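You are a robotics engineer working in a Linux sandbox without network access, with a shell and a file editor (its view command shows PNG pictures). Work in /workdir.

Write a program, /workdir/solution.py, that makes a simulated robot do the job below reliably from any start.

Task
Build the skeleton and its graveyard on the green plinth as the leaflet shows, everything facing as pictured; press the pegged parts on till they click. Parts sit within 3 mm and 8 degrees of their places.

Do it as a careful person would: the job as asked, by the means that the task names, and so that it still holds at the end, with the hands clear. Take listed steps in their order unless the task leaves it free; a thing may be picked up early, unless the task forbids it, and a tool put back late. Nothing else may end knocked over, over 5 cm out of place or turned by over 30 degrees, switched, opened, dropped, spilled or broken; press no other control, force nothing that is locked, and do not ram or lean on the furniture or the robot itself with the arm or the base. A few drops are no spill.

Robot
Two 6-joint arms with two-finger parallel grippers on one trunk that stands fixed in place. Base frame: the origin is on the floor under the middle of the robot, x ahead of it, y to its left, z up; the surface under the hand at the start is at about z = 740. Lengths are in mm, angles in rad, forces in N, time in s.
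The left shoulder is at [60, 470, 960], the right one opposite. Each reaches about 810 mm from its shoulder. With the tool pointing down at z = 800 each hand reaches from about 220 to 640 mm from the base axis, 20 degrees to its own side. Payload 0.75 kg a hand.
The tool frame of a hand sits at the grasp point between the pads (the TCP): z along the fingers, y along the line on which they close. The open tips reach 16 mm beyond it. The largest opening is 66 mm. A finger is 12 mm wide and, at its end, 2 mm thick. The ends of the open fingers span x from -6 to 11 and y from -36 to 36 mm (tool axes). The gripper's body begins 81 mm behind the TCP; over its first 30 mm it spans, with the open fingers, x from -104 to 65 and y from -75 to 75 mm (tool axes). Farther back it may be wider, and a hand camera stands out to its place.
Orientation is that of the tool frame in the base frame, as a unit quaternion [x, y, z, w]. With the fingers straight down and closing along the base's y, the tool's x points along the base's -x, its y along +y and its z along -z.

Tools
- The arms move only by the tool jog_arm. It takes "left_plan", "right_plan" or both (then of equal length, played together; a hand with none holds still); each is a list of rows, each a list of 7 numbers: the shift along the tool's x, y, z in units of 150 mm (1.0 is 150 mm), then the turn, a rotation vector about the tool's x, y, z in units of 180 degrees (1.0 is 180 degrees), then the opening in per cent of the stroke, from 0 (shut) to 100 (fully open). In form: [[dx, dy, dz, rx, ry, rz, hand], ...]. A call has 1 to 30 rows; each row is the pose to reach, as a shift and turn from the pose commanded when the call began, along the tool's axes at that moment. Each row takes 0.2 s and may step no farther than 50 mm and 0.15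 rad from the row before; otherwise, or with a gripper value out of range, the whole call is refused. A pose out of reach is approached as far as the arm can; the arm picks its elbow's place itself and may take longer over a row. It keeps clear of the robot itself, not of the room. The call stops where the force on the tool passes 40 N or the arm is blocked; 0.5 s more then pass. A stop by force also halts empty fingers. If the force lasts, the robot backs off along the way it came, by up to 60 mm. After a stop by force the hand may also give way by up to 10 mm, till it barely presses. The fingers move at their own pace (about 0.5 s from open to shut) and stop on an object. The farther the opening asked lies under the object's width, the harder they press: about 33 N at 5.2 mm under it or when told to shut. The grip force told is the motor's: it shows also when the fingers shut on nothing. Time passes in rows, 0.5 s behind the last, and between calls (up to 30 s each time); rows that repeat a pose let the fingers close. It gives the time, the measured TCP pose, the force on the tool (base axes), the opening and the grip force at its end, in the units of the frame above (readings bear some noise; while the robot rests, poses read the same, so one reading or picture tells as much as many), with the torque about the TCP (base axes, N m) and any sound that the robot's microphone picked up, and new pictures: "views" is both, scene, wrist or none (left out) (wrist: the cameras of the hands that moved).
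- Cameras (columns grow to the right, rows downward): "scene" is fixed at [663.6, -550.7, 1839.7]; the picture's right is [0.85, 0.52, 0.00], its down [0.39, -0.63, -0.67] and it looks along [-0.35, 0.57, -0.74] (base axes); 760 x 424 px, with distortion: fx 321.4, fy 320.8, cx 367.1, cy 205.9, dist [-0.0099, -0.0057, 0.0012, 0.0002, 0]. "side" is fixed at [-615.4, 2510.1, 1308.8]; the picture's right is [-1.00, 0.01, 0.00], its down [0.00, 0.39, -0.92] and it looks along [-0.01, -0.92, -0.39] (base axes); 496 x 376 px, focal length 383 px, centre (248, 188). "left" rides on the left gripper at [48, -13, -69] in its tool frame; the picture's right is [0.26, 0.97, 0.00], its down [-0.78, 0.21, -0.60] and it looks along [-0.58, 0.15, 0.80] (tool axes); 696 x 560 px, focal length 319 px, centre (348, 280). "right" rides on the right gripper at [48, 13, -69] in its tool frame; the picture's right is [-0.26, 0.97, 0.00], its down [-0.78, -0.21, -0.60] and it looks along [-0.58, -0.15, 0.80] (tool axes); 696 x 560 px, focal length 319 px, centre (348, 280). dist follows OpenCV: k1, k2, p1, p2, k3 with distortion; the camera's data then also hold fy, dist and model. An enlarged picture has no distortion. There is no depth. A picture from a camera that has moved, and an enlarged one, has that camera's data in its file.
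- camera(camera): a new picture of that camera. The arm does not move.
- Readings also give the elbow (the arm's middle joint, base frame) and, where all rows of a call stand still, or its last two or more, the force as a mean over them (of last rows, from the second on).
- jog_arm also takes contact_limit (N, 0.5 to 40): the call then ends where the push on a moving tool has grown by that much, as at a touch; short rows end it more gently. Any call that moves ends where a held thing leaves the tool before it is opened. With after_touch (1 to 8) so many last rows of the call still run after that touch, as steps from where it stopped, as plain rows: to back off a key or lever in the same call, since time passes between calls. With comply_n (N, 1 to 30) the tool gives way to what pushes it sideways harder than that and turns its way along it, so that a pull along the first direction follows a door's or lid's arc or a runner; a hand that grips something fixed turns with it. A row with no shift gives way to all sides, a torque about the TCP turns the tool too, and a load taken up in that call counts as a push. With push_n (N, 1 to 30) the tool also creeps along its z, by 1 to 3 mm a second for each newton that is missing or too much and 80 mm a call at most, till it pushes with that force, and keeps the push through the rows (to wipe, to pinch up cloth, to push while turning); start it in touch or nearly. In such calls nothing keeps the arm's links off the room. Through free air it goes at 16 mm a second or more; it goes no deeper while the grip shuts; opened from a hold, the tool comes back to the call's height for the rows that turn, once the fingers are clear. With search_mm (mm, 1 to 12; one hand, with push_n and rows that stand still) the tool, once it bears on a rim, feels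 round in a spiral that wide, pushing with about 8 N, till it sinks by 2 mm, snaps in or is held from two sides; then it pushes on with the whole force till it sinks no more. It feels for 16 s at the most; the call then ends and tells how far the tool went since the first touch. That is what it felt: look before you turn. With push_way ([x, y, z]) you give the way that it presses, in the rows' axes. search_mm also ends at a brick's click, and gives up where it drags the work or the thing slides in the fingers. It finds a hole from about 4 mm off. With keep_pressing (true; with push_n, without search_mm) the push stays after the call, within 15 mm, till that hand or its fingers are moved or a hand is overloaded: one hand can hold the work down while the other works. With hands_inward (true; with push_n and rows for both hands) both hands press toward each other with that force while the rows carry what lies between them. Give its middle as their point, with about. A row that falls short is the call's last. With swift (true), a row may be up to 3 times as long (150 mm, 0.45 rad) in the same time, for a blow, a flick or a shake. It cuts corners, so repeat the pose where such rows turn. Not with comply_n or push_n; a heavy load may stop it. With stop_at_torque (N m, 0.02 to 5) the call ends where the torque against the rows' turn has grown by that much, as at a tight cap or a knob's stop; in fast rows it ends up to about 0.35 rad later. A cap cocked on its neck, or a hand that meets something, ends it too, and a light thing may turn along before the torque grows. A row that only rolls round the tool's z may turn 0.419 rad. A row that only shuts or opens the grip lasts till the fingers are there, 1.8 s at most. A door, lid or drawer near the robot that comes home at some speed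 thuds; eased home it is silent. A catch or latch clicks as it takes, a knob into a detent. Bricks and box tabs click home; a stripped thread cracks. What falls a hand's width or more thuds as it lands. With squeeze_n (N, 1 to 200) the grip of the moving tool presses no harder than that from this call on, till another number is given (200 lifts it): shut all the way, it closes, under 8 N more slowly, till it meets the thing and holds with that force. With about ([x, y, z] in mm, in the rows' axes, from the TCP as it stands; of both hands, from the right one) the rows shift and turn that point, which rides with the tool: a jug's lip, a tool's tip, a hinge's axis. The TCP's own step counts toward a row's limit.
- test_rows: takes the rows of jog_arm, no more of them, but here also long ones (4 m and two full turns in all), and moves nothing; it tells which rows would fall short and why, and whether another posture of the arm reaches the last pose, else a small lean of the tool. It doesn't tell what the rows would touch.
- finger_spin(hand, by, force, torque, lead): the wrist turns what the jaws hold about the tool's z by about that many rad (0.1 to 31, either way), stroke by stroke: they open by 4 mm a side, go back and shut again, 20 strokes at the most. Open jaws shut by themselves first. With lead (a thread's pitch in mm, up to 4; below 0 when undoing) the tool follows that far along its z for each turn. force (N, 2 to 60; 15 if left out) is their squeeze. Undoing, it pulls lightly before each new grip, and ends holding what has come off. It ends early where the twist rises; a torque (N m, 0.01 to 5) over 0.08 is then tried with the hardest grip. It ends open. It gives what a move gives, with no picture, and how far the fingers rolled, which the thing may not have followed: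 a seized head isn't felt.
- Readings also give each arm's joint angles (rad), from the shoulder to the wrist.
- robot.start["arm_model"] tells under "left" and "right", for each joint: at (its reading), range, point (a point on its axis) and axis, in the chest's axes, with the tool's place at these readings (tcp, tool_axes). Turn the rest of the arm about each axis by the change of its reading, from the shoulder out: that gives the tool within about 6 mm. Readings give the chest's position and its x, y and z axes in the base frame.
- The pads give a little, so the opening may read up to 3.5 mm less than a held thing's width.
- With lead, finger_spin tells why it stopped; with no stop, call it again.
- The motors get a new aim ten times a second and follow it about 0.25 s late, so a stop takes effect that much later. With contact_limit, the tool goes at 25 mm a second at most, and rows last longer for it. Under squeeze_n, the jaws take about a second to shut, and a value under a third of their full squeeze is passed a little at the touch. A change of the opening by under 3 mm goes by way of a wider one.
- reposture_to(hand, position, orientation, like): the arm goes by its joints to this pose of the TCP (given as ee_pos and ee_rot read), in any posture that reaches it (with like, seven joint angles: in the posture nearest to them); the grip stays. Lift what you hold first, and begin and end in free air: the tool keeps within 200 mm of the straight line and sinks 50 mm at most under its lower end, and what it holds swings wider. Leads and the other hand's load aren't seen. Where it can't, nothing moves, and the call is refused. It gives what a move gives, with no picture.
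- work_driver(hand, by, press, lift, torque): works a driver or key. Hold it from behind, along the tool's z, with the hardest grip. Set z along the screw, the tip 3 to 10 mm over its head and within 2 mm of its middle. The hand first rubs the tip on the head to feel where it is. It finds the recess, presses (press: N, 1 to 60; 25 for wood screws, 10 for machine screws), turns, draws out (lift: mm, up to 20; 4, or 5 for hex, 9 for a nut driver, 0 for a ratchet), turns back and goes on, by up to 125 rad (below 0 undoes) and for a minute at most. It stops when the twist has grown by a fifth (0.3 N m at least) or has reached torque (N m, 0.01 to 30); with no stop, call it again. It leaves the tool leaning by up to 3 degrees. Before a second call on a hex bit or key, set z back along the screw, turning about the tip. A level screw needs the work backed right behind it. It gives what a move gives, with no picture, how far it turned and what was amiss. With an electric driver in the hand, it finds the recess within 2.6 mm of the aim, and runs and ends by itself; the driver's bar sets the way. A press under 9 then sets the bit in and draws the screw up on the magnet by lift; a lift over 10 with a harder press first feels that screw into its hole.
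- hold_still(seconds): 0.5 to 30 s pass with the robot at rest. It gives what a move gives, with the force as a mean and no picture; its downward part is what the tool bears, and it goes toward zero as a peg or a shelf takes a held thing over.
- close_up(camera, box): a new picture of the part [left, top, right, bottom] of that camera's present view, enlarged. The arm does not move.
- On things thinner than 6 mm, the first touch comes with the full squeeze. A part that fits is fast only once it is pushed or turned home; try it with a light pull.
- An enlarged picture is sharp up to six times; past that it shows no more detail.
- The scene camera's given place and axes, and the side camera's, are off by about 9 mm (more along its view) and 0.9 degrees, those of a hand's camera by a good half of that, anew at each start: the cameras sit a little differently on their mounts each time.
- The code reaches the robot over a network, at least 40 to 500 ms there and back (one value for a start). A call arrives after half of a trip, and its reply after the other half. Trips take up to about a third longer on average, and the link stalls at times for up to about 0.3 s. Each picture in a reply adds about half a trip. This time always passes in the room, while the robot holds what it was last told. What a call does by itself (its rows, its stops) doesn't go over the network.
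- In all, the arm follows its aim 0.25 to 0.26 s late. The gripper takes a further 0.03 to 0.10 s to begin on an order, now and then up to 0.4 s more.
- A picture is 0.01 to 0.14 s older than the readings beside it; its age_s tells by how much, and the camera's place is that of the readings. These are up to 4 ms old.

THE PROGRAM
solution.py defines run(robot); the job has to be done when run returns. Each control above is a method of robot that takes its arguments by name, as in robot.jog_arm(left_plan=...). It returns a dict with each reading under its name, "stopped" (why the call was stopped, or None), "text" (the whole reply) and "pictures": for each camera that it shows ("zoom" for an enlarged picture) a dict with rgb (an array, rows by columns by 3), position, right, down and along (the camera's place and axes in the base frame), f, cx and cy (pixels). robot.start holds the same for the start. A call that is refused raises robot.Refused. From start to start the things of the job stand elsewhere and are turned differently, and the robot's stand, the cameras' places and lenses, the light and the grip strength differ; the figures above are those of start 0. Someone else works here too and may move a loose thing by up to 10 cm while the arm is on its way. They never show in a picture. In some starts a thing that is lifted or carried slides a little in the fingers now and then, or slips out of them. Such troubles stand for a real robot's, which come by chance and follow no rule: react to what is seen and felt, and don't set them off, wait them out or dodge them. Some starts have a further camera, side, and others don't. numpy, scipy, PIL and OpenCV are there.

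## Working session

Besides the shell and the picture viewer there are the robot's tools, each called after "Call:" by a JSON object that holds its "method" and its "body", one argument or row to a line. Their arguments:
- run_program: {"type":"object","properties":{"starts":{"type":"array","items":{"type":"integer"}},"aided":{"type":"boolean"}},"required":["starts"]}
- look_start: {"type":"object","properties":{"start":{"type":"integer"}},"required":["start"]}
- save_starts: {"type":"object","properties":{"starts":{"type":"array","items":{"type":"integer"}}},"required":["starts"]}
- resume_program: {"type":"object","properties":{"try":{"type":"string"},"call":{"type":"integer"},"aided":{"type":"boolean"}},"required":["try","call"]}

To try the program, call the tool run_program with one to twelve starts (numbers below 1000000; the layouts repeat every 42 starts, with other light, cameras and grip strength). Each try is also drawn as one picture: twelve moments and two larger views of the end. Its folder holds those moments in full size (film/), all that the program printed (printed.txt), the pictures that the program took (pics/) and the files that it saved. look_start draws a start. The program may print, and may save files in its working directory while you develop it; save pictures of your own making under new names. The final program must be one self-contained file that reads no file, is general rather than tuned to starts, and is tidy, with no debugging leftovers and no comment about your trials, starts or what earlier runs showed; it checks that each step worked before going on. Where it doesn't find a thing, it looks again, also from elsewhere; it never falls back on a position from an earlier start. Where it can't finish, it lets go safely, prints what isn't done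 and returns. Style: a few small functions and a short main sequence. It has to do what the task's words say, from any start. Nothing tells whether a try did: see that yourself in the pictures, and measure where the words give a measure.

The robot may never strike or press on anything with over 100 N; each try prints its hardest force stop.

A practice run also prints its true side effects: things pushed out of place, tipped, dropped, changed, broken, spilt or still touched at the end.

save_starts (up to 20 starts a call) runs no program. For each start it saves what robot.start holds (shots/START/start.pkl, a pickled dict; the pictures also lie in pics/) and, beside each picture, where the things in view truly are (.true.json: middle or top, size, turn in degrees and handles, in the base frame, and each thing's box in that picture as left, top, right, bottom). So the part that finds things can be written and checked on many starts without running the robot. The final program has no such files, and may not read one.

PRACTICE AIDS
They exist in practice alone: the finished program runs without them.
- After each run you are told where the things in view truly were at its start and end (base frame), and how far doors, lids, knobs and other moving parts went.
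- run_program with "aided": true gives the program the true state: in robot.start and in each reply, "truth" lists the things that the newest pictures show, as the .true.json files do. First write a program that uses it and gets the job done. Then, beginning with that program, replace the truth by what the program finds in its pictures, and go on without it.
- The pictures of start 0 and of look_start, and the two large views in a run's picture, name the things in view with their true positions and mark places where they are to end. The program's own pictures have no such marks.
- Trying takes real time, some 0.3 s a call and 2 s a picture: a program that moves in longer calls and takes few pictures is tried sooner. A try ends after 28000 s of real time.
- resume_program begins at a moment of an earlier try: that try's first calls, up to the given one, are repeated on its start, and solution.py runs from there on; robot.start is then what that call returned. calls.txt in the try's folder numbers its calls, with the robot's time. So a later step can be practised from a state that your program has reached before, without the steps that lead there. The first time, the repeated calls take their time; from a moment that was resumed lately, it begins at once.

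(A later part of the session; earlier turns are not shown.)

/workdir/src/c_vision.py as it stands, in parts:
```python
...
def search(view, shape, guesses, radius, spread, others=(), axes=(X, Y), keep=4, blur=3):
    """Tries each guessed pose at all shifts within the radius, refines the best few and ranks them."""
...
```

```bash
cd /workdir; cat src/a_geo.py src/b_models.py; cat dev/m11.py dev/m11a.py
```

```text
from collections import namedtuple
from contextlib import suppress
from copy import copy
from functools import cached_property
from heapq import heappop, heappush
from itertools import chain, count, islice, product
from operator import itemgetter

import cv2
import numpy as np
from numpy import radians as rad
from numpy.linalg import inv, norm
from scipy.spatial import ConvexHull
from scipy.spatial.distance import cdist
from scipy.spatial.transform import Rotation

TABLE = 740.0
X, Y, Z = np.eye(3)
FIRST = itemgetter(0)


class Trouble(Exception):
    """A step did not go as planned."""


class Lost(Trouble):
    """A thing is not where it was thought to be."""


class Missing(Exception):
    """A thing is nowhere to be seen."""


# ---------------------------------------------------------------- poses (4 x 4 matrices)

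def pose(shift=(0, 0, 0), turn=(0, 0, 0)):
    T = np.eye(4)
    T[:3, :3] = cv2.Rodrigues(np.array(turn, float))[0]
    T[:3, 3] = shift
    return T


def flat(x, y, z, yaw=0.0):
    return pose((x, y, z), Z * yaw)


def twist(T):
    return np.r_[T[:3, 3], Rotation.from_matrix(T[:3, :3]).as_rotvec()]


def apart(A, B, lever):
    """How far two poses are apart, a turn counting as on that lever."""
    return norm(twist(inv(A) @ B) * np.repeat([1, lever], 3))


def nudged(T, step):
    return T @ pose(step[:3], step[3:6])


def apply(T, points):
    return np.asarray(points) @ T[:3, :3].T + T[:3, 3]


def unit(v):
    return v / norm(v, axis=-1, keepdims=True)


def heading(T):
    return np.arctan2(T[1, 0] - T[0, 1], T[0, 0] + T[1, 1])


def level(T):
    return flat(*T[:2, 3], TABLE, heading(T))


def raised(T, height):
    return pose(Z * height) @ T


def upright(T):
    return T[2, 2] > 0.99


def swing(a, b):
    """The shortest turn from the direction a to the direction b."""
    return pose(turn=unit(np.cross(a, b) + X * 1e-9) * np.arccos(np.clip(a @ b, -1, 1)))


DOWN = pose(turn=Y * np.pi)


# ---------------------------------------------------------------- shapes made of convex solids

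def box(x, y, z0, z1, at=(0, 0)):
    corners = ((-1, -1), (1, -1), (1, 1), (-1, 1))
    return np.array([[at[0] + i * x / 2, at[1] + j * y / 2, z] for z in (z0, z1) for i, j in corners], float)


def ring(r, z, at=(0, 0), n=24):
    a = np.arange(n) * 2 * np.pi / n
    return np.c_[np.c_[np.cos(a), np.sin(a)] * r + at, np.full(n, z)]


def drum(r0, r1, z0, z1, at=(0, 0), n=24):
    return np.r_[ring(r0, z0, at, n), ring(r1, z1, at, n)]


def disc(radii, z, edge):
    """A round or oval disc with a rounded edge."""
    return np.concatenate([ring(np.array(radii) - edge * (1 - np.cos(a)), z + edge * np.sin(a), n=28)
                           for a in rad([-80, -40, 0, 40, 80])])


def peg(width, z0, z1, at=(0, 0), bevel=1.4):
    return np.r_[box(width, width, z0, z1 - bevel, at), box(width - 2 * bevel, width - 2 * bevel, z1, z1, at)]


def tab(x, y, depth):
    return np.r_[box(x, y, 1 - depth, 1), rim(x - 2, y - 2, -depth)]


def block(x, y, z0, z1, at=(0, 0), r=2.0):
    """A box with rounded upright edges."""
    return np.concatenate([drum(r, r, z0, z1, corner[:2], 12) for corner in rim(x - 2 * r, y - 2 * r, 0, at)])


def ball(centre, radii, lean=0.0):
    n = int(np.clip(40 * np.max(radii) ** 0.7, 40, 320))
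    k = np.arange(n) + 0.5
    z = 1 - 2 * k / n
    s = np.sqrt(1 - z * z)
    sphere = np.c_[s * np.cos(2.39996 * k), s * np.sin(2.39996 * k), z] * (1 + 2 / n)
    return apply(pose(centre, Y * rad(lean)), sphere * radii)


def rod(a, b, r, r1=None):
    return np.r_[ball(a, r), ball(b, r1 or r)]


def bone(*joints):
    """A piece of a flat-sided bone round the circles (x, z, radius)."""
    return np.concatenate([ball((x, 0, z), r) for x, z, r in joints]).clip([-99, -4, -99], [99, 4, 99])


def plate(half, thickness, at=(0, 0)):
    """A flat solid from the right half of its outline in x and z."""
    return np.array([[at[0] + s * x, at[1] + t * thickness / 2, z] for x, z in half for s in (-1, 1) for t in (-1, 1)])


def spun(solid, count):
    return [apply(pose(turn=Z * 2 * np.pi * k / count), solid) for k in range(count)]


def mirrored(*solids):
    return [V * [s, 1, 1] for V in solids for s in (1, -1)]


def rim(x, y, z, at=(0, 0)):
    return box(x, y, z, z, at)[:4]


class Shape:
    """Convex solids, and the rims of holes in their tops, with points sampled along all edges."""

    def __init__(self, solids, rims=(), step=1.5):
        self.solids, self.rims, self.planes, edges = solids, rims, [], []
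        self.corners = np.concatenate([*solids, *rims])
        first = 0
        for k, V in enumerate(solids):
            hull = ConvexHull(V)
            faces = hull.equations
            self.planes.append(faces[np.unique(faces.round(5), axis=0, return_index=True)[1]])
            for f, (ends, beside) in enumerate(zip(hull.simplices + first, hull.neighbors)):
                edges += [[ends[i - 1], ends[i - 2], k, *faces[f, :3], *faces[g, :3]] for i, g in enumerate(beside)
                          if g > f and faces[f, :3] @ faces[g, :3] < 0.99999]
            first += len(V)
        for loop in rims:
            out = unit(np.cross(loop, np.roll(loop, -1, axis=0)).sum(0))
            edges += [[first + i, first + (i + 1) % len(loop), -1, *out, *out] for i in range(len(loop))]
            first += len(loop)
        edges = np.array(edges)
        start, end = self.corners[edges[:, :2].astype(int).T]
        length = norm(end - start, axis=1)
        count = np.ceil(length / step).astype(int)
        i = np.repeat(np.arange(len(count)), count)
        along = np.concatenate([(np.arange(n) + 0.5) / n for n in count])[:, None]
        self.idx, self.t = edges[i, :2].astype(int), along  # DEV
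        self.points, self.tangents = start[i] + along * (end - start)[i], unit(end - start)[i]
        self.lengths, self.owner, self.sides = (length / count)[i], edges[i, 2], edges[i, 3:].reshape(-1, 2, 3)
        self.sharp = (self.sides.prod(1).sum(1) < 0.72) | (self.owner < 0)
        self.some = self.points[np.searchsorted(np.cumsum(self.lengths), np.linspace(0, self.lengths.sum(), 250, endpoint=False))]
        self.low, self.high = self.corners.min(0), self.corners.max(0)
        self.middle, self.radius = (self.low + self.high) / 2, norm(self.high - self.low) / 2
        self.bounds = [((V.min(0) + V.max(0)) / 2, norm(np.ptp(V, axis=0)) / 2) for V in solids]

    def hides(self, points, eye, margin=-0.05, owner=-1):
        """Which of the points the shape hides from the eye."""
        hidden, rays = np.zeros(len(points), bool), eye - points
        ways = unit(rays)
        for k, (faces, (centre, radius)) in enumerate(zip(self.planes, self.bounds)):
            to = centre - points
            near = (to * to).sum(1) - (to * ways).sum(1) ** 2 < (radius + margin + 1) ** 2
            i = np.flatnonzero(near & ~hidden & (owner != k))
            rate = rays[i] @ faces[:, :3].T + 1e-9
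            t = (margin - points[i] @ faces[:, :3].T - faces[:, 3]) / rate
            hidden[i] = np.where(rate < 0, t, 0).max(1, initial=0) < np.where(rate > 0, t, 1).min(1, initial=1)
        return hidden

    def visible(self, eye):
        """The edge points that show from the eye, and how clearly: soft outlines before the shape itself are faint."""
        facing = np.einsum('nsk,nk->ns', self.sides, eye - self.points) > 0
        i = np.flatnonzero((facing[:, 0] != facing[:, 1]) | (facing[:, 0] & self.sharp))
        i = i[~self.hides(self.points[i], eye, owner=self.owner[i])]
        faint = ~self.sharp[i] & self.hides(self.points[i], 2 * self.points[i] - eye, owner=self.owner[i])
        return i, np.where(faint, 0.3, 1)

    def distance(self, points):
        """About how far the points lie outside the shape."""
        return np.min([(points @ faces[:, :3].T + faces[:, 3]).max(1) for faces in self.planes], axis=0)

    @cached_property
    def undersides(self):
        """The directions that can point down while the shape is at rest, the steadiest first."""
        centre = np.average([V.mean(0) for V in self.solids], 0, [ConvexHull(V).volume for V in self.solids])
        faces = ConvexHull(self.corners).equations
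        ways, heights = faces[:, :3], -faces[:, :3] @ centre - faces[:, 3]
        steady = ((centre + ways * heights[:, None]) @ ways.T + faces[:, 3]).max(1) < 0.15
        return ways[steady][np.argsort(heights[steady])]

    def laid(self, T, place):
        """The shape turned as at T, with its middle over the place and its lowest point at that height."""
        return pose(place - np.r_[apply(T, self.middle)[:2], apply(T, self.corners)[:, 2].min()]) @ T


class Thing:
    """A shape at a pose in the base frame."""

    def __init__(self, shape, T):
        self.shape, self.T = shape, T

    @property
    def middle(self):
        return apply(self.T, self.shape.middle)

    @property
    def corners(self):
        return apply(self.T, self.shape.corners)


def joined(things, T):
    """The things as one shape, in the frame T."""
    solids, rims = ([apply(inv(T) @ thing.T, V) for thing in things for V in getattr(thing.shape, kind)] for kind in ('solids', 'rims'))
    return Shape(solids, rims, step=2.5)


def gap(points, things, limit=30.0):
    """How near the points come to any of the things, if nearer than the limit."""
    low, high, least = points.min(0), points.max(0), limit
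    for thing in things:
        if norm(thing.middle - thing.middle.clip(low, high)) < thing.shape.radius + limit:
            local = apply(inv(thing.T), points)
            near = local[((local > thing.shape.low - limit) & (local < thing.shape.high + limit)).all(1)]
            least = thing.shape.distance(near).min(initial=least)
    return least


# ---------------------------------------------------------------- the kit

TOMB = 53.3
TAB = tab(23.4, 5.4, 9)
SHAPES = dict(
    plinth=Shape([np.r_[box(190, 114, 0, 13), box(174, 130, 0, 13)], box(71.4, 49, 13, 17.2, (0, 19)), box(65.7, 44.9, 16, 43, (0, 19)),
                  box(68.1, 46.1, 43, TOMB, (0, 19)), peg(10, TOMB, 61.2, (0, 26)), peg(8, 13, 20.7, (-66, -6))],
                 [*mirrored(rim(24.2, 6.2, 13, (66, 42)), rim(24.2, 6.2, 13, (66, -52)), rim(6.2, 10.2, TOMB, (15, 5))),
                  ring(6.4, 13, (66, -6))], step=2.5),
    tray=Shape([box(132, 124, 0, 12)], [*[rim(6.3, 24.6, 12, at) for at in product((48, -7), (38, -38))], ring(6.4, 12, (-50, 0))], step=3),
    rack=Shape([box(24, 143, 0, 40)], [rim(9.3 + np.sign(y), 6.4, 40, (-5, y)) for y in (-56.5, -18.8, 18.8, 56.5)], step=3),
    gravestone=Shape([plate([(19, 0), (19, 38.4), (16.1, 45.8), (7.7, 52)], 8), peg(5.3, 52, 58), TAB],
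                     [apply(pose((0, -4, 33), X * np.pi / 2), ring(r, 0, (x, 0))) for r, x in (((6.4, 8.4), 0), (2, -3), (2, 3))]),
    cross=Shape([box(30, 8, 0, 6.4), box(10.7, 8, 6.4, 63), box(38, 8, 38.8, 49.3),
                 apply(pose((0, 0, 44), X * np.pi / 2), drum(12, 12, -2.5, 2.5)), TAB]),
    fence=Shape([box(48, 6, 0, 5), box(48, 6, 22, 26), TAB,
                 *[plate([(2, 5), (2, 31), (0.2, 36)], 6, (x, 0)) for x in range(-20, 21, 10)]]),
    candle=Shape([drum(6, 6, -9, 32.2), ball((0, 0, 38.4), (2.9, 2.9, 6.4))]),
    hat=Shape([drum(18.8, 18.8, 0, 2.3), drum(12.2, 13.4, 2.3, 26), drum(12.8, 12.8, 2.3, 8.2)]),
    leg=Shape([bone((0, 5.4, 5.5)), bone((2, 5.5, 4.4), (34, 9, 3.8)), bone((34.4, 9.4, 5.3)), bone((37.6, 4.5, 4.9)),
               bone((36.3, 4, 3.8), (40.4, -30, 3.3)), bone((40.5, -30.1, 4.3)), bone((41, -35.7, 4.4), (55.5, -36.8, 3.6)),
               tab(9.8, 5.7, 9.3)]),
    arm=Shape([bone((0, 5.9, 5.4)), bone((2, 5.8, 4.4), (11.9, 4.3, 4.3)), bone((13, 3.9, 5)), bone((12.9, 3, 3.8), (16.6, -30, 3.2)),
               bone((16.3, -30, 4.4)), bone((16, -29.9, 3.6), (42, -21.4, 2.8)), bone((42.6, -21.1, 4.3)), tab(7.9, 5.7, 10.6),
               *[bone((43.5, -20.5, 1.5), (x, z, 1.5)) for x, z in ((46, -11.4), (52.8, -14.3), (54.7, -18.7), (53.8, -23.1))]]),
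    backbone=Shape([*[ball((0, 0, 3.6 + k * 7.6), (9.8, 9.8, 4.1)).clip([-99, -99, 0], [99, 99, 29.5]) for k in range(4)],
                    peg(8.1, 29, 36), drum(6.9, 6.9, 1, 28)]),
    pelvis=Shape([block(20, 18.3, 0, 17, r=3), peg(8, 17, 24),
                  *mirrored(ball((18.4, 0, 16.4), (7.8, 4.9, 10.8)), np.r_[ball((17.1, 0, 8.6), 3.6), ball((7.9, 0, 5.1), (4, 7.8, 4.8))])]),
    ribcage=Shape([drum(9.5, 9.5, 0, 44), peg(8.1, 44, 51), *mirrored(box(14.9, 14.9, 28.3, 41.7, (34, 0))),
                   *[rod((0, s * 11, 40.1), (u * 23.8, 0, 39.2), 3.1) for s in (1, -1) for u in (1, -1)],
                   *spun(rod((0, 12.8, 12.2), (0, 12, 38.3), 3.2), 2), disc((19.4, 14), 13.9, 2), disc((22.8, 16.3), 20.4, 2),
                   disc((23.4, 16.5), 28, 2), disc((20.6, 14.6), 33.1, 2)], mirrored(rim(6.7, 8.6, 41.7, (34, 0)))),
    skull=Shape([drum(9.5, 9.5, 0, 25), ball((0, 0.3, 40.7), (19.7, 24.5, 19.7)).clip(None, 59.4),
                 np.r_[drum(4.6, 4.6, 59, 63.8, n=12), ring(3.3, 65.1, n=12)], drum(9, 9, 3.9, 13.8, (0, -17.1)),
                 ball((0, -13, 23.9), (14.8, 11, 11.1)),
                 *mirrored(rod((13.6, -18.3, 36.8), (2.2, -22.4, 35.4), 2.8), rod((15, -18.9, 23.5), (15.8, -2.1, 23.8), 2.6),
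                           rod((12.7, -5.1, 20), (12.4, -7, 4.1), 2.4), rod((12.4, -7, 4.1), (2.7, -21.5, 3.7), 2.4))]),
    raven=Shape([drum(8, 8, 0, 6.8), ball((-1.1, 0, 16.6), (13.3, 7.7, 6.9), 45), ball((-6.9, 0, 28.9), 5.5),
                 rod((-11.9, 0, 28.8), (-18.9, 0, 28.3), 2, 0.4), rod((6.2, 0, 12.2), (15.6, 0, 9.1), 4.2, 2.1)]),
    pumpkin=Shape([*spun(ball((7.3, 0, 11), (9.5, 9.4, 11.1)), 8), drum(2.3, 2, 22, 29),
                   *mirrored(plate([(3.2, 13.2), (0.1, 18.2)], 8, (5.4, -12.2))), plate([(9, 8.8), (5.4, 5.4)], 8, (0, -12.3))]))
PLINTH = SHAPES['plinth']
TRAY, RACK = SHAPES['tray'], SHAPES['rack']  # DEV

FORWARD = -np.pi / 2
STEPS = [  # the part, what it goes on, and its seat there
    ('fence', 'plinth', flat(-66, -52, 13)), ('fence', 'plinth', flat(66, -52, 13)), ('cross', 'plinth', flat(66, 42, 13)),
    ('gravestone', 'plinth', flat(-66, 42, 13)), ('candle', 'plinth', flat(66, -6, 13)), ('pumpkin', 'plinth', flat(-66, -6, 13)),
    ('raven', 'gravestone', flat(0, 0, 52)), ('pelvis', 'plinth', flat(0, 26, TOMB)), ('leg', 'plinth', flat(-15, 5, TOMB, FORWARD)),
    ('leg', 'plinth', flat(15, 5, TOMB, FORWARD)), ('backbone', 'pelvis', flat(0, 0, 17)), ('ribcage', 'backbone', flat(0, 0, 29)),
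    ('arm', 'ribcage', flat(-34, 0, 41.7, FORWARD)), ('arm', 'ribcage', flat(34, 0, 41.7, FORWARD)),
    ('skull', 'ribcage', flat(0, 0, 44)), ('hat', 'skull', flat(0, 0, 59.4))]
PACKED = dict(  # what stands in the tray and hangs on the rack
    tray=[('gravestone', flat(48, 38, 12, FORWARD)), ('cross', flat(48, -38, 12, FORWARD)), ('candle', flat(-50, 0, 12)),
          *[('fence', flat(-7, y, 12, FORWARD)) for y in (38, -38)]],
    rack=[*[('arm', flat(-5.5, y, 40.8, np.pi) @ pose(turn=Y * rad(4))) for y in (-56.5, -18.8)],
          *[('leg', flat(-5, y, 40, np.pi)) for y in (18.8, 56.5)]])
PEGGED = ('pumpkin', 'raven', 'pelvis', 'backbone', 'ribcage', 'skull', 'hat')  # these stand about loose, and click on
ALIKE = dict(fence=2, cross=2, candle=12, pelvis=2, backbone=4, ribcage=2, hat=12)  # turns that look the same
ENTRY = dict(fence=9, cross=9, gravestone=9, candle=9.5, pumpkin=7.5, raven=6, pelvis=8, leg=9.3, backbone=7, ribcage=7, arm=10.5,
             skull=7, hat=6)  # how far a part slides into its seat


class Part(Thing):
    """A thing of the kit; while it sits on a base, it goes where that goes."""

    def __init__(self, name, place=None, base=None):
        self.name, self.shape, self.place, self.base = name, SHAPES[name], place, base
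        self.seats = [(place, base)] if base else []  # where it has been or is to go, and may have slipped into

    def __repr__(self):
        return self.name

    @property
    def T(self):
        return self.base.T @ self.place if self.base else self.place

    @property
    def stack(self):
        """The part and all that bears it."""
        return [self, *self.base.stack] if self.base else [self]

    def put(self, place, base=None):
        self.place, self.base = place, base

    def alike(self, T):
        count = ALIKE.get(self.name, 1)
        return [T @ pose(turn=Z * 2 * np.pi * k / count) for k in range(count)]

    def turned(self, T):
        """The pose T turned about the upright, in steps that are fine enough for a search."""
        span = 2 * np.pi / (ALIKE.get(self.name, 1) if upright(T) else 1)
        count = int(np.ceil(span * np.clip(self.shape.radius / 4, 5, 12))) if span > 1 else 1
        pivot = T[:3, 3] if upright(T) else apply(T, self.shape.middle)
        return [flat(*pivot, yaw) @ pose(-pivot) @ T for yaw in span * (np.arange(count) - count // 2) / count]

    def rests(self):
        """The attitudes in which the part may end after a fall."""
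        downs, count = [], 8 if self.name == 'pumpkin' else ALIKE.get(self.name, 1)
        for down in self.shape.undersides:
            if all(twin @ other < 0.96 for other in downs for twin in spun(down, count)):
                downs.append(down)
        return [swing(down, -Z) for down in downs]

def run(robot):
    """Practice: drops chosen parts on the way."""
    import traceback, os
    global take
    robot = Logged(robot); robot.t0 = _time.time()
    start = int(os.path.basename(os.getcwd()).split('start')[1])
    plan = PLANS[start].split()
    table = Table(robot); drops = [n[:-1] for n in plan if n.endswith('!')]; rng = np.random.default_rng(start + SEED)
    real_take = take
    def take(table, part, arm, grasp, goal=None):
        real_take(table, part, arm, grasp, goal)
        if part.name in drops and part.name == current[0]:
            drops.remove(part.name)
            end = goal if goal is not None else flat(380, 100 * arm.outward, TABLE, heading(part.T))
            path = arm.way(raised(end, 45) @ grasp.T); k = int(len(path) * rng.uniform(0.1, 0.6)) + 1
            arm.follow(path[:k]); arm.opening = min(OPEN, grasp.width + 10); log('DROP at', part.middle)
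            arm.play([q + arm.bias for q in path[k:k + 3]]); arm.grip(0)
            raise Trouble('still held')
    current = [None]
    try:
        insist(table, survey); insist(table, bring_plinth)
        steps = list(STEPS)
        for name in plan:
            step = next(s for s in steps if s[0] == name.strip('!')); steps = [s for s in steps if s is not step]; name, base, seat = step
            checkpoint(table, name, steps); current[0] = name
            part = next(part for part in table.named(name) if part.stack[-1].name != 'plinth')
            try: insist(table, add_part, part, table.named(base)[0], seat)
            except Exception as e:
                log(traceback.format_exc()); print('FAILED', name, repr(e))
                clear_hands(table); put_down_loads(table); clear_hands(table); table.lost = []
                if name in ('pelvis', 'backbone', 'ribcage', 'skull', 'gravestone'): break
        table.park(*table.arms)
    except BaseException as e:
        log(traceback.format_exc()); print('FAILED', repr(e))
    print('real', round(_time.time() - robot.t0))
    robot.camera(camera='scene')
SEED = 0
PLANS = {17: 'gravestone raven pumpkin!', 19: 'gravestone! raven', 15: 'pelvis! backbone!', 9: 'fence! cross!', 22: 'leg! candle!', 14: 'pelvis backbone ribcage! skull!',
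  31: 'pelvis gravestone raven!', 29: 'pelvis backbone ribcage arm!', 27: 'gravestone raven leg!', 28: 'fence! candle!', 23: 'pelvis backbone ribcage skull! hat!', 25: 'cross! pumpkin!'}
```

```bash
cd /workdir; cat src/c_vision.py; cat dev/t45.py dev/t54.py dev/ov.py
```

```text
# ---------------------------------------------------------------- pictures

def camera_pose(picture):
    T = pose(picture['position'])
    T[:3, :3] = Rotation.from_matrix(np.c_[picture['right'], picture['down'], picture['along']]).as_matrix()
    return T


class View:
    """A picture, the camera's pose in the base frame, and the pixels that the fingers leave free."""

    def __init__(self, picture, camera):
        self.picture, self.rgb, self.camera = picture, picture['rgb'], camera
        self.f, self.centre = picture['f'], np.array([picture['cx'], picture['cy']]) - 0.5
        self.image = cv2.GaussianBlur(np.sqrt(self.rgb.astype('f') / 255 + 0.01), (0, 0), 0.7)
        self.free = np.zeros(self.rgb.shape[:2], np.uint8)
        self.free[3:-3, 3:-3] = 1
        self.maps = {}

    def project(self, points):
        """Pixels of points given in the camera's frame."""
        return self.centre + self.f * points[..., :2] / np.maximum(points[..., 2:], 1)

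    def pixel(self, points):
        return self.project(apply(inv(self.camera), points))

    def ground(self, pixels, z):
        """Where the rays through the pixels meet the height z."""
        rays = np.c_[(np.reshape(pixels, (-1, 2)) - self.centre) / self.f, np.ones(np.size(pixels) // 2)]
        rays = rays @ self.camera[:3, :3].T
        return self.camera[:3, 3] + rays * (z - self.camera[2, 3]) / np.minimum(rays[:, 2:], -0.01)

    def at(self, table, pixels, *more):
        u, v = np.moveaxis(np.clip(np.rint(pixels), 0, np.array(self.free.shape[::-1]) - 1).astype(int), -1, 0)
        return table[(v, u, *more)]

    def mask(self, solids, T, margin=0):
        """The pixels that the solids (at T in the camera's frame) cover."""
        mask = np.zeros_like(self.free)
        for V in solids:
            border = cv2.convexHull(np.int32(self.project(apply(T, V))))
            cv2.fillConvexPoly(mask, border, 1)
            cv2.polylines(mask, [border], True, 1, 2 * margin + 1)
        return mask > 0

    def covered(self, things, margin=0):
        return np.any([self.mask(t.shape.solids, inv(self.camera) @ t.T, margin) for t in things], axis=0)

    def edge_map(self, spread):
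        """For 8 directions, how surely an edge of that direction lies within the spread of each pixel."""
        if spread not in self.maps:
            dx, dy = (cv2.Sobel(self.image, -1, i, 1 - i, scale=1 / 8) for i in (1, 0))
            xx, xy, yy = (dx * dx).sum(2), (dx * dy).sum(2), (dy * dy).sum(2)
            strength, angle, layers = (xx + yy) / (xx + yy + 0.015 ** 2), np.arctan2(2 * xy, xx - yy), []
            for k in range(8):
                layer = strength * np.maximum(np.cos(angle - k * np.pi / 4), 0) ** 2
                layer = cv2.GaussianBlur(cv2.dilate(layer, np.ones((spread, spread))), (0, 0), spread / 2)
                layers.append(np.where(self.free, layer, 0.2))
            self.maps[spread] = np.dstack(layers)
        return self.maps[spread]

    def nearest_edges(self, pixels, normals, reach):
        """The likeliest edge along each normal: its distance and how clear it is."""
        steps, rows = np.arange(-reach - 2, reach + 3), np.arange(len(pixels))
        line = pixels[:, None] + normals[:, None] * steps[:, None]
        aside = (normals[:, ::-1] * [1, -1])[:, None]
        colours = sum(cv2.remap(self.image, (line + k * aside).astype('f'), None, cv2.INTER_LINEAR,
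                                borderMode=cv2.BORDER_REPLICATE) for k in (-1.5, 0, 1.5))
        slope = norm(colours[:, 2:] - colours[:, :-2], axis=2) / 6
        mid = slope[:, 1:-1]
        peaks = (mid >= slope[:, :-2]) & (mid >= slope[:, 2:]) & (self.at(self.free, line[:, 2:-2]) > 0)
        j = (peaks * mid / (mid + 0.03) * np.exp(-(steps[2:-2] / reach) ** 2)).argmax(1)
        a, b, c = slope[rows, j], slope[rows, j + 1], slope[rows, j + 2]
        distance = steps[j + 2] + np.clip((a - c) / 2 / np.minimum(a - 2 * b + c, -1e-9), -0.5, 0.5)
        return distance, peaks[rows, j] * b * b / (b * b + 0.012 ** 2)


class Fit:
    """A shape's pose in the base frame, the length of its edges in view (mm), and the share of them found (score)."""

    def __init__(self, T, score=0.0, length=0.0, information=None):
        self.T, self.score, self.length, self.information = T, score, length, information
        self.evidence = length * (score - 0.3) if length else -np.inf

    def noise(self, view, floor):
        """The covariance of the pose, with what the shape's own errors add, mostly along the line of sight."""
        ray = np.r_[apply(inv(self.T), view.camera[:3, 3]), 0, 0, 0]
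        return inv(self.information + np.eye(6) * 1e-4) + np.diag(np.square(floor)) + np.outer(ray, ray) * 0.012 ** 2


def outline(view, shape, T, others=()):
    """The visible edge points of the shape at T: index, pixel, normal in the picture and length in pixels."""
    eye, seen = view.camera[:3, 3], inv(view.camera) @ T
    i, weight = shape.visible(apply(inv(T), eye))
    way = unit(apply(T, shape.middle) - eye)
    for other in others:
        if norm(np.cross(other.middle - eye, way)) < other.shape.radius + shape.radius:
            shown = ~other.shape.hides(apply(inv(other.T) @ T, shape.points[i]), apply(inv(other.T), eye), 0.5)
            i, weight = i[shown], weight[shown]
    pixels = view.project(apply(seen, shape.points[i]))
    way = view.project(apply(seen, shape.points[i] + shape.tangents[i] * shape.lengths[i, None] / 10)) - pixels + 1e-9
    return i, pixels, unit(way)[:, ::-1] * [1, -1], weight * np.minimum(10 * norm(way, axis=1), 6)


def refine(view, shape, T, spread, others=(), reaches=(8, 5, 3, 3), prior=None):
    """Moves the shape till its edges lie on those in the picture; spread says how firmly the prior holds it."""
    prior = T if prior is None else prior
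    hold = np.diag(np.array(spread, float) ** -2) if np.ndim(spread) == 1 else spread
    for reach in reaches:
        i, pixels, normals, length = outline(view, shape, T, others)
        free = view.at(view.free, pixels) > 0
        if free.sum() < 8:
            return Fit(T)
        points, pixels, normals, length = shape.points[i[free]], pixels[free], normals[free], length[free]
        distance, clear = view.nearest_edges(pixels, normals, reach)
        edges = pixels + normals * distance[:, None]
        for scale in np.maximum(0.6, reach * np.array([0.5, 0.3, 0.2, 0.15])):
            seen = inv(view.camera) @ T
            P = apply(seen, points)
            miss = ((edges - view.project(P)) * normals).sum(1)
            pull = view.f / P[:, 2:] * np.c_[normals, -(normals * P[:, :2]).sum(1) / P[:, 2]] @ seen[:3, :3]
            J = np.c_[pull, np.cross(points, pull)]
            weight = clear * length / 30 / (scale + miss ** 2 / scale) ** 2
            information = J.T @ (J * weight[:, None])
            step = np.linalg.solve(information + hold, J.T @ (weight * miss) - hold @ twist(inv(prior) @ T))
            T = nudged(T, step)
    fit = Fit(T, np.average(clear / (1 + miss ** 2), weights=length), length @ P[:, 2] / view.f, information)
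    fit.dev = dict(i=i[free], tgt=edges, n=normals, w=clear * length / 6, e=miss)  # DEV
    return fit


def grid(radius, step, axes=(X, Y)):
    line = np.arange(-round(radius / step), round(radius / step) + 1) * step
    return np.stack(np.meshgrid(*[line] * len(axes)), -1).reshape(-1, len(axes)) @ np.array(axes)


def search(view, shape, guesses, radius, spread, others=(), axes=(X, Y), keep=4, blur=3):
    """Tries each guessed pose at all shifts within the radius, refines the best few and ranks them."""
    edges, ranked = view.edge_map(blur), []
    shifts = grid(radius, blur * norm(guesses[0][:3, 3] - view.camera[:3, 3]) / view.f, axes)
    for T in guesses:
        i, _, normals, length = outline(view, shape, T, others)
        if len(i):
            some = np.searchsorted(np.cumsum(length), np.linspace(0, length.sum(), 90, endpoint=False))
            way = np.rint(np.arctan2(normals[some, 1], normals[some, 0]) * 8 / np.pi).astype(int) % 8
            scores = view.at(edges, view.pixel(apply(T, shape.points[i[some]]) + shifts[:, None]), way).mean(1)
            for _ in range(-(-keep // len(guesses))):
                best = shifts[scores.argmax()]
                ranked.append(((scores.max() - 0.2) * length.sum(), pose(best) @ T))
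                scores[norm(shifts - best, axis=1) < radius / 3] = 0
    ranked.sort(key=FIRST, reverse=True)
    reaches = (3 * blur, 2 * blur, 4, 3, 3)
    fits = [refine(view, shape, T, spread, others, reaches) for _, T in ranked[:keep]]
    return sorted(fits, key=lambda fit: -fit.evidence) or [Fit(guesses[0])]
from lib import *
from lay import truth
import lib,time
# dry run of the planner over all layouts
NAMES={'raven':'raven','pumpkin':'grinning pumpkin','pelvis':'pelvis','backbone':'backbone','ribcage':'ribcage','skull':'grinning skull','hat':'top hat'}
out=[]
def _log(*a):
    if a[0]=='  plan' and a[4]>9: out.append(f'[{a[1][:3]} {a[4]:.0f}]')
lib.log=_log
def table_for(s):
    if '_' in s:
        t=state_table(s,k=0); return t,[]
    s=int(s); t=state_table('035_16',k=0); T=truth(s)+truth(s+42)+truth(s+84)
    g=lambda n:[x for x in T if x['name']==n and -640<x['centre'][1]<520 and x['centre'][0]<680]
    st=np.array(g('gravestone')[0]['centre']); d=np.array([st[0]-486,st[1]+260]).round(-1)
    t.lay_out(t.mat+d-[50,0])
    put=lambda n,x:t.named(n)[0].put(flat(*x['centre'][:2],TABLE,rad(x['yaw']))@pose(-SHAPES[n].middle*[1,1,0]))
    put('plinth',g('graveyard plinth')[0])
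    for n in('tray','rack'): t.named(n)[0].put(pose(np.r_[d-[50,0],0])@t.named(n)[0].T)
    L=g('leg bone')+g('arm bone')
    if len(L)>=2:
        leg=max(g('leg bone'),key=lambda x:x['centre'][1]); 
        if len({round(x['centre'][1]) for x in g('leg bone')})==2: t.named('rack')[0].put(flat(leg['centre'][0]+31.8,leg['centre'][1]-56.5,TABLE))
    miss=[]
    for n,N in NAMES.items():
        if g(N): put(n,g(N)[0])
        else: miss.append(n); t.named(n)[0].put(flat(400,900,TABLE))
    return t,miss
def fake_take(table,part,arm,grasp,goal=None): fake_take.last=part,grasp; fake_take.done=goal is not None
def fake_set(table,arm,goal):
    part,g=fake_take.last; out.append(f'{part.name[:3]}>'+('' if g.cost<3 else f'(w{g.width})')); part.put(goal)
lib.take,lib.set_down=fake_take,fake_set
def dry(t,miss=()):
    out.clear()
    try:
        for k in range(12):
            if bring_plinth(t): break
        for name,base,seat in STEPS:
            part=next(p for p in t.named(name) if p.stack[-1].name!='plinth'); base=t.named(base)[0]; fake_take.done=False
            for k in range(8):
                if name in miss or fake_take.done: break
                fetch(t,part,part.alike(base.T@seat))
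            else: out.append('LOOP '+name)
            part.put(seat,base)
    except Trouble as e: out.append('FAIL '+str(e))
    return out
if __name__=='__main__':
  for s in sys.argv[1:]:
    t,miss=table_for(s); t0=time.time()
    print(s,*dry(t,miss),round(time.time()-t0),flush=True)
from t50 import *
import lib
def why(t,part,seats):
    stands=part.name in PEGGED
    goals = [T for T, _ in t.spots(part, np.eye(4))[:8:2]] if stands else seats[:2]
    G=table_grasps(part); H=list(t.holds(part,G,[part.T])); K=list(t.holds(part,seat_grasps(part),goals))
    print(part.name,part.middle,'down',-part.T[2,:3],'grasps',len(G),'holds',[sum(h.arm is a for h in H) for a in t.arms],'takers',[sum(h.arm is a for h in K) for a in t.arms])
    print('  handover',bool(t.plan_handover(part,H,goals)),'ferry',bool(t.plan(part,G,free_goals(t,part))))
    return G,H,K
def last_fit(run,name):
    L=load('/workdir/runs/'+run); return [kw['T'] for n,kw,r in L if n=='note' and kw['what']=='fit' and kw['name']==name][-1]
if __name__=='__main__':
  for f in sys.argv[1:]:
    t,part,groups,c,tr=setup(f); t.things.append(part); T=last_fit('037_start'+f.split('_')[1],part.name); print(T[:3,3],apply(T,part.corners*0+part.shape.corners)[:,2].min())
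    part.put(raised(T,TABLE-apply(T,part.shape.corners)[:,2].min()))
    name,base,seat=next(s for s in STEPS if s[0]==part.name)
    why(t,part,part.alike(t.named(base)[0].T@seat))
"""Overview of a run: per step the number of pecks, watches and the troubles."""
import sys,glob,re
for d in sorted(glob.glob(f'/workdir/runs/{int(sys.argv[1]):03d}_*')):
    if len(sys.argv)>2 and d.split('start')[1] not in sys.argv[2:]: continue
    steps=[['SURVEY',[]]]
    for l in open(d+'/out.txt'):
        if l.startswith('====='): steps.append([l.split()[1],[]])
        else: steps[-1][1].append(l.strip())
    row=[]
    for n,L in steps:
        pecks=sum(l.startswith('dip 0') for l in L); w=sum(l.startswith('watch') for l in L); f=sum(l.startswith('set down') for l in L)
        tr=[re.sub(r'TROUBLE( in insert:)? |Trouble|the ','',l)[:44] for l in L if l.startswith(('TROUBLE','STOP','HELD'))]
        u=list(dict.fromkeys(tr))
        row.append(f"{n[:4].lower()}{pecks or ''}"+(f'w{w}' if w>1 else '')+(f'f{f}' if f else '')+(' <'+'; '.join(f'{t}'+(f' x{tr.count(t)}' if tr.count(t)>1 else '') for t in u[:4])+'>' if tr else ''))
    print(d.split('_')[-1][5:]+':',*row)
```

```bash
cd /workdir; grep -h -B0 "  measure" runs/03[457]_*/out.txt | python -c "
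import sys,re
import numpy as np
rows=[]
for l in sys.stdin:
    m=re.search(r'dH \[([^\]]*)\]',l)
    v=np.array(m.group(1).split(),float); rows.append(v)
r=np.array(rows); print(len(r)); 
for t in (4,6,8,10,15,20): print(t,(abs(r[:,4])>t).sum())
print(r[(abs(r[:,4])>8)|(abs(r[:,[0,2]]).max(1)>4)])
"; grep -n "dH \[[^]]*\]" runs/03[457]_*/out.txt | python -c "
import sys,re
import numpy as np
for l in sys.stdin:
    m=re.search(r'dH \[([^\]]*)\]',l)
    v=np.array(m.group(1).split(),float)
    if abs(v[4])>10: print(l[:200].strip())
"
```

```text
runs/037_start9/out.txt:402:  measure [ 21.6  -0.1  19.4  -0.3 -28.9   0.3] dH [  2.2  -0.2  -1.1  -0.5 -29.7   0.7] dB [ 0.   1.1 -2.1] [-0.8  0.   1.7] 0.37 0.36 0.64 0.70 0.54 0.65
runs/037_start9/out.txt:411:  measure [ 12.3  -2.7  18.6  -0.6 -22.9  -1.2] dH [ -3.7   0.3   1.2  -0.2 -23.5   0.8] dB [-3.9 -0.8  0.3] [ 1.4  2.3 -1.1] 0.62 0.63 0.72 0.72 0.55 0.49Traceback (most recent call last):
  File "<string>", line 7, in <module>
    v=np.array(m.group(1).split(),float); rows.append(v)
               ^^^^^^^
AttributeError: 'NoneType' object has no attribute 'group'
```

```bash
cd /workdir; grep -h "dH \[" runs/03[457]_*/out.txt | python -c "
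import sys,re
import numpy as np
rows=[]
for l in sys.stdin:
    m=re.search(r'dH \[([^\]]*)\]',l)
    v=np.array(m.group(1).split(),float); rows.append(v)
r=np.array(rows); print(len(r)); 
for t in (4,6,8,10,15,20): print(t,(abs(r[:,4])>t).sum())
np.set_printoptions(suppress=True)
print(r[(abs(r[:,4])>7)|(abs(r[:,[0,2]]).max(1)>4)])
"; python dev/ov.py 35; sed -n 385,425p runs/037_start9/out.txt | cut -c1-220
```

```text
1092
4 6
6 6
8 3
10 2
15 2
20 2
[[  0.6   0.6   4.1  -0.    0.2   0.3]
 [ -5.2   0.5  -2.2  -0.9   6.1   0.2]
 [  3.8  -0.6   5.6   1.2  -8.5   0.9]
 [ -0.4  -0.4  -6.3   0.2   0.2  -0.1]
 [  2.8  -1.1   5.1   0.4   1.4   0.7]
 [  2.2  -0.2  -1.1  -0.5 -29.7   0.7]
 [ -3.7   0.3   1.2  -0.2 -23.5   0.8]
 [ -2.6   0.    3.9  -0.5  -7.2  -1.5]]
14: survf2 fenc1 fenc5w2 cros1 grav1 cand1 pump1 rave2 pelv1 leg1 leg1 back1 ribc1 arm1 arm1 <Lost(arm)> skul1 hat1
15: surv
16: survf4 fenc1 fenc1 cros1 grav2 cand1 pump2 rave2 pelv1 leg1 leg1 back1f1 ribc1 arm1 arm1 skul1 hat1
17: survf2 fenc3 fenc1 cros1 grav1 cand1 pump1f1 rave <('no hand can move raven') x8>
18: survf3 fenc2 fenc2 cros1 grav1 cand1 pump1 rave1 pelv1 leg2 leg1 back1 ribc1 arm1 arm1 skul1 hat1
19: survf3 fenc1 fenc1 cros1 grav1 cand1 pump1 rave <('no hand can move raven') x8>
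20: survf3 fenc1 fenc1 cros1 grav1 cand1 pump1f1 rave1 pelv1 leg1 leg1 back1 ribc2 arm1 arm1 skulf1 <STOP stopped in row 10 (left hand): held thi; ('stopped in row 10 (left hand): held thing ; ('not found: skull')>
21: survf1 <STOP stopped in row 9 (left hand): held thin; ('stopped in row 9 (left hand): held thing l; ('not found: skull')> fenc <Lost(plinth); ('not found: plinth'); ('there is no free way for arm') x6>
22: survf4 fenc1 fenc1 cros1 grav1 cand1 pump1f1 <STOP None [ 0.9 -1.   2.1 -0.   0.5 -0.9] [0; ('arm could not get there')> rave1 pelv1 leg1 leg3 back1 ribc1 arm1 arm1 <Lost(arm) x7> skul1 hat1
24: survf4 fenc2 fenc1 cros1 grav1 cand1 pump1f1 rave1 pelv1 leg1 leg2 back1 ribc1 arm1 arm2 skul1 hat1
26: survf3 fenc2 fenc2 cros1 grav3 cand1 pump1 rave1 pelv1 leg1 leg1 back1 ribc1 arm1 arm1 skul1 hat1
9: survf3 fenc1 fenc1 cros1 grav1 cand1 pumpf1 <Lost(plinth) x7>
  plan cross left cost 1.73 lean 10.0 10.0 w 8 from [464.1 308.8] goal [352. -66. 753.   0.   0.  90.]
  locate cross 0.72 5.16 [2.3 1.4 0.5 1.  0.1 1.3]
  sighted cross 0.67 [ 3.3  0.4 -0.4  1.  -0.1  0.1]
  sighted cross 0.66 [1.9 2.  1.3 1.9 0.  1.7]
  width 6.8 8 [ 0.5  0.  -0.1]
  lock left 0.76 584.7 [-3.1 -0.6  0.  -0.2  0.4  0.1]
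  watch 0.8 270 [ 0.9  0.  -0.5] [ 1.6 -0.9  1.6 -0.9  1.2  1.6]
  lock right 0.7 962.08 [ 4.3  4.6  1.7  0.4 -0.5  0.6]
    swung 0.23 0.29 [ 1.9  0.1 -4.3 -3.9  0.2 -0.3]
  measure [-3.3  0.6 25.5  0.7 -0.   0.6] dH [ 1.9  0.3  0.6 -0.5  0.1 -1. ] dB [-1.1  0.2  0.3] [ 0.2  0.1 -0.2] 0.85 0.85 0.73 0.73 0.23! 0.54
  TROUBLE in insert: the cross and its seat cannot be made out
  watch 0.85 270 [ 0.   1.  -0.3] [ 0.2 -1.   2.1  1.4  1.1 -2.5]
  lock right 0.73 725.1 [-8.5 -4.4  2.8 -0.3  0.2 -0.4]
    swung 0.43 0.47 [-22.9  -0.1  16.    0.2  30.3  -1.1]
  measure [-6.1  1.  22.4  0.7  0.3  0.7] dH [ 2.2  0.1  2.6 -0.1  0.5 -0.1] dB [0.2 0.2 0.9] [-1.   0.1 -0.2] 0.84 0.84 0.73 0.73 0.43 0.57
    aimed 1 [-1.3 -0.6 11.8] 0.46
    swung 0.44 0.54 [ 23.5  -1.5   6.   -0.6 -29.9  -1. ]
  measure [ 21.6  -0.1  19.4  -0.3 -28.9   0.3] dH [  2.2  -0.2  -1.1  -0.5 -29.7   0.7] dB [ 0.   1.1 -2.1] [-0.8  0.   1.7] 0.37 0.36 0.64 0.70 0.54 0.65
    aimed 6 [-3.1 -2.4 23.7] 1.21
    dip 0 [-1.4 -1.1 13.7]
    dip 4 [-1.7 -1.3 13.4]
    dip 6 [-2.2 -1.4 13.3]
    dip 8 [-3.1 -1.9 13. ]
  measure [ -0.8   0.5  16.5  -2.7 -25.6   1. ] dH [ 0.1 -0.1 -1.7 -0.2 -0.2 -0.7] dB [ 2.1  1.9 -2.3] [-0.5 -0.  -0.2] 0.33 0.34 0.62 0.69 0.52 0.65
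    aimed 3 [-2.9 -2.7 20.9] 0.6
    swung 0.47 0.55 [ 18.9  -2.6  -0.5  -1.7 -23.5   0.5]
  measure [ 12.3  -2.7  18.6  -0.6 -22.9  -1.2] dH [ -3.7   0.3   1.2  -0.2 -23.5   0.8] dB [-3.9 -0.8  0.3] [ 1.4  2.3 -1.1] 0.62 0.63 0.72 0.72 0.55 0.49
    aimed 4 [-1.3 -0.7 15. ] 0.57
    dip 0 [-5.9  1.3 12.2]
    dip 4 [-6.9  2.6 10.6]
    dip 6 [-7.2  3.9  9.5]
    dip 8 [-7.8  5.2  7.2]
    swung 0.39 0.56 [ 3.9  1.  -4.6  2.2 -7.2  0.4]
  measure [ -3.8   7.7   4.2  -3.  -29.1   0.2] dH [-2.6  0.   3.9 -0.5 -7.2 -1.5] dB [-0.6  0.6  0.4] [-0.4 -0.5  0.1] 0.60 0.61 0.61 0.61 0.56 0.33!
STOP stopped in row 10 (left hand): the force on the tool passed its limit at 40 N (the readings are from after the stop); the commanded pose is now the measured one [-0.8 -0.6  1.5 -2.1  0.9 -0.6] [-1.2  0.9  1.7] left 
  TROUBLE in insert: stopped in row 10 (left hand): the force on the tool passed its limit at 40 N (the readings are from after the stop); the commanded pose is now the measured one
TROUBLE Trouble('stopped in row 10 (left hand): the force on the tool passed its limit at 40 N (the readings are from after the stop); the commanded pose is now the measured one')
  lock left 0.39 392.81 [ 4.1 -0.3  2.5  0.2  0.3  2.4]
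  watch 0.04 210 [-0.4  0.8 -0.5] [ 0.4 -0.6  1.1  0.9  1.5 -1.6]
  lock right 0.35 832.35 [-8.7 11.3 17.2 -0.2  0.7  0.4]
  watch 0.24 210 [-0.8  0.4 -0.5] [ 0.5 -0.4  0.7  0.7  1.7 -2.7]
```

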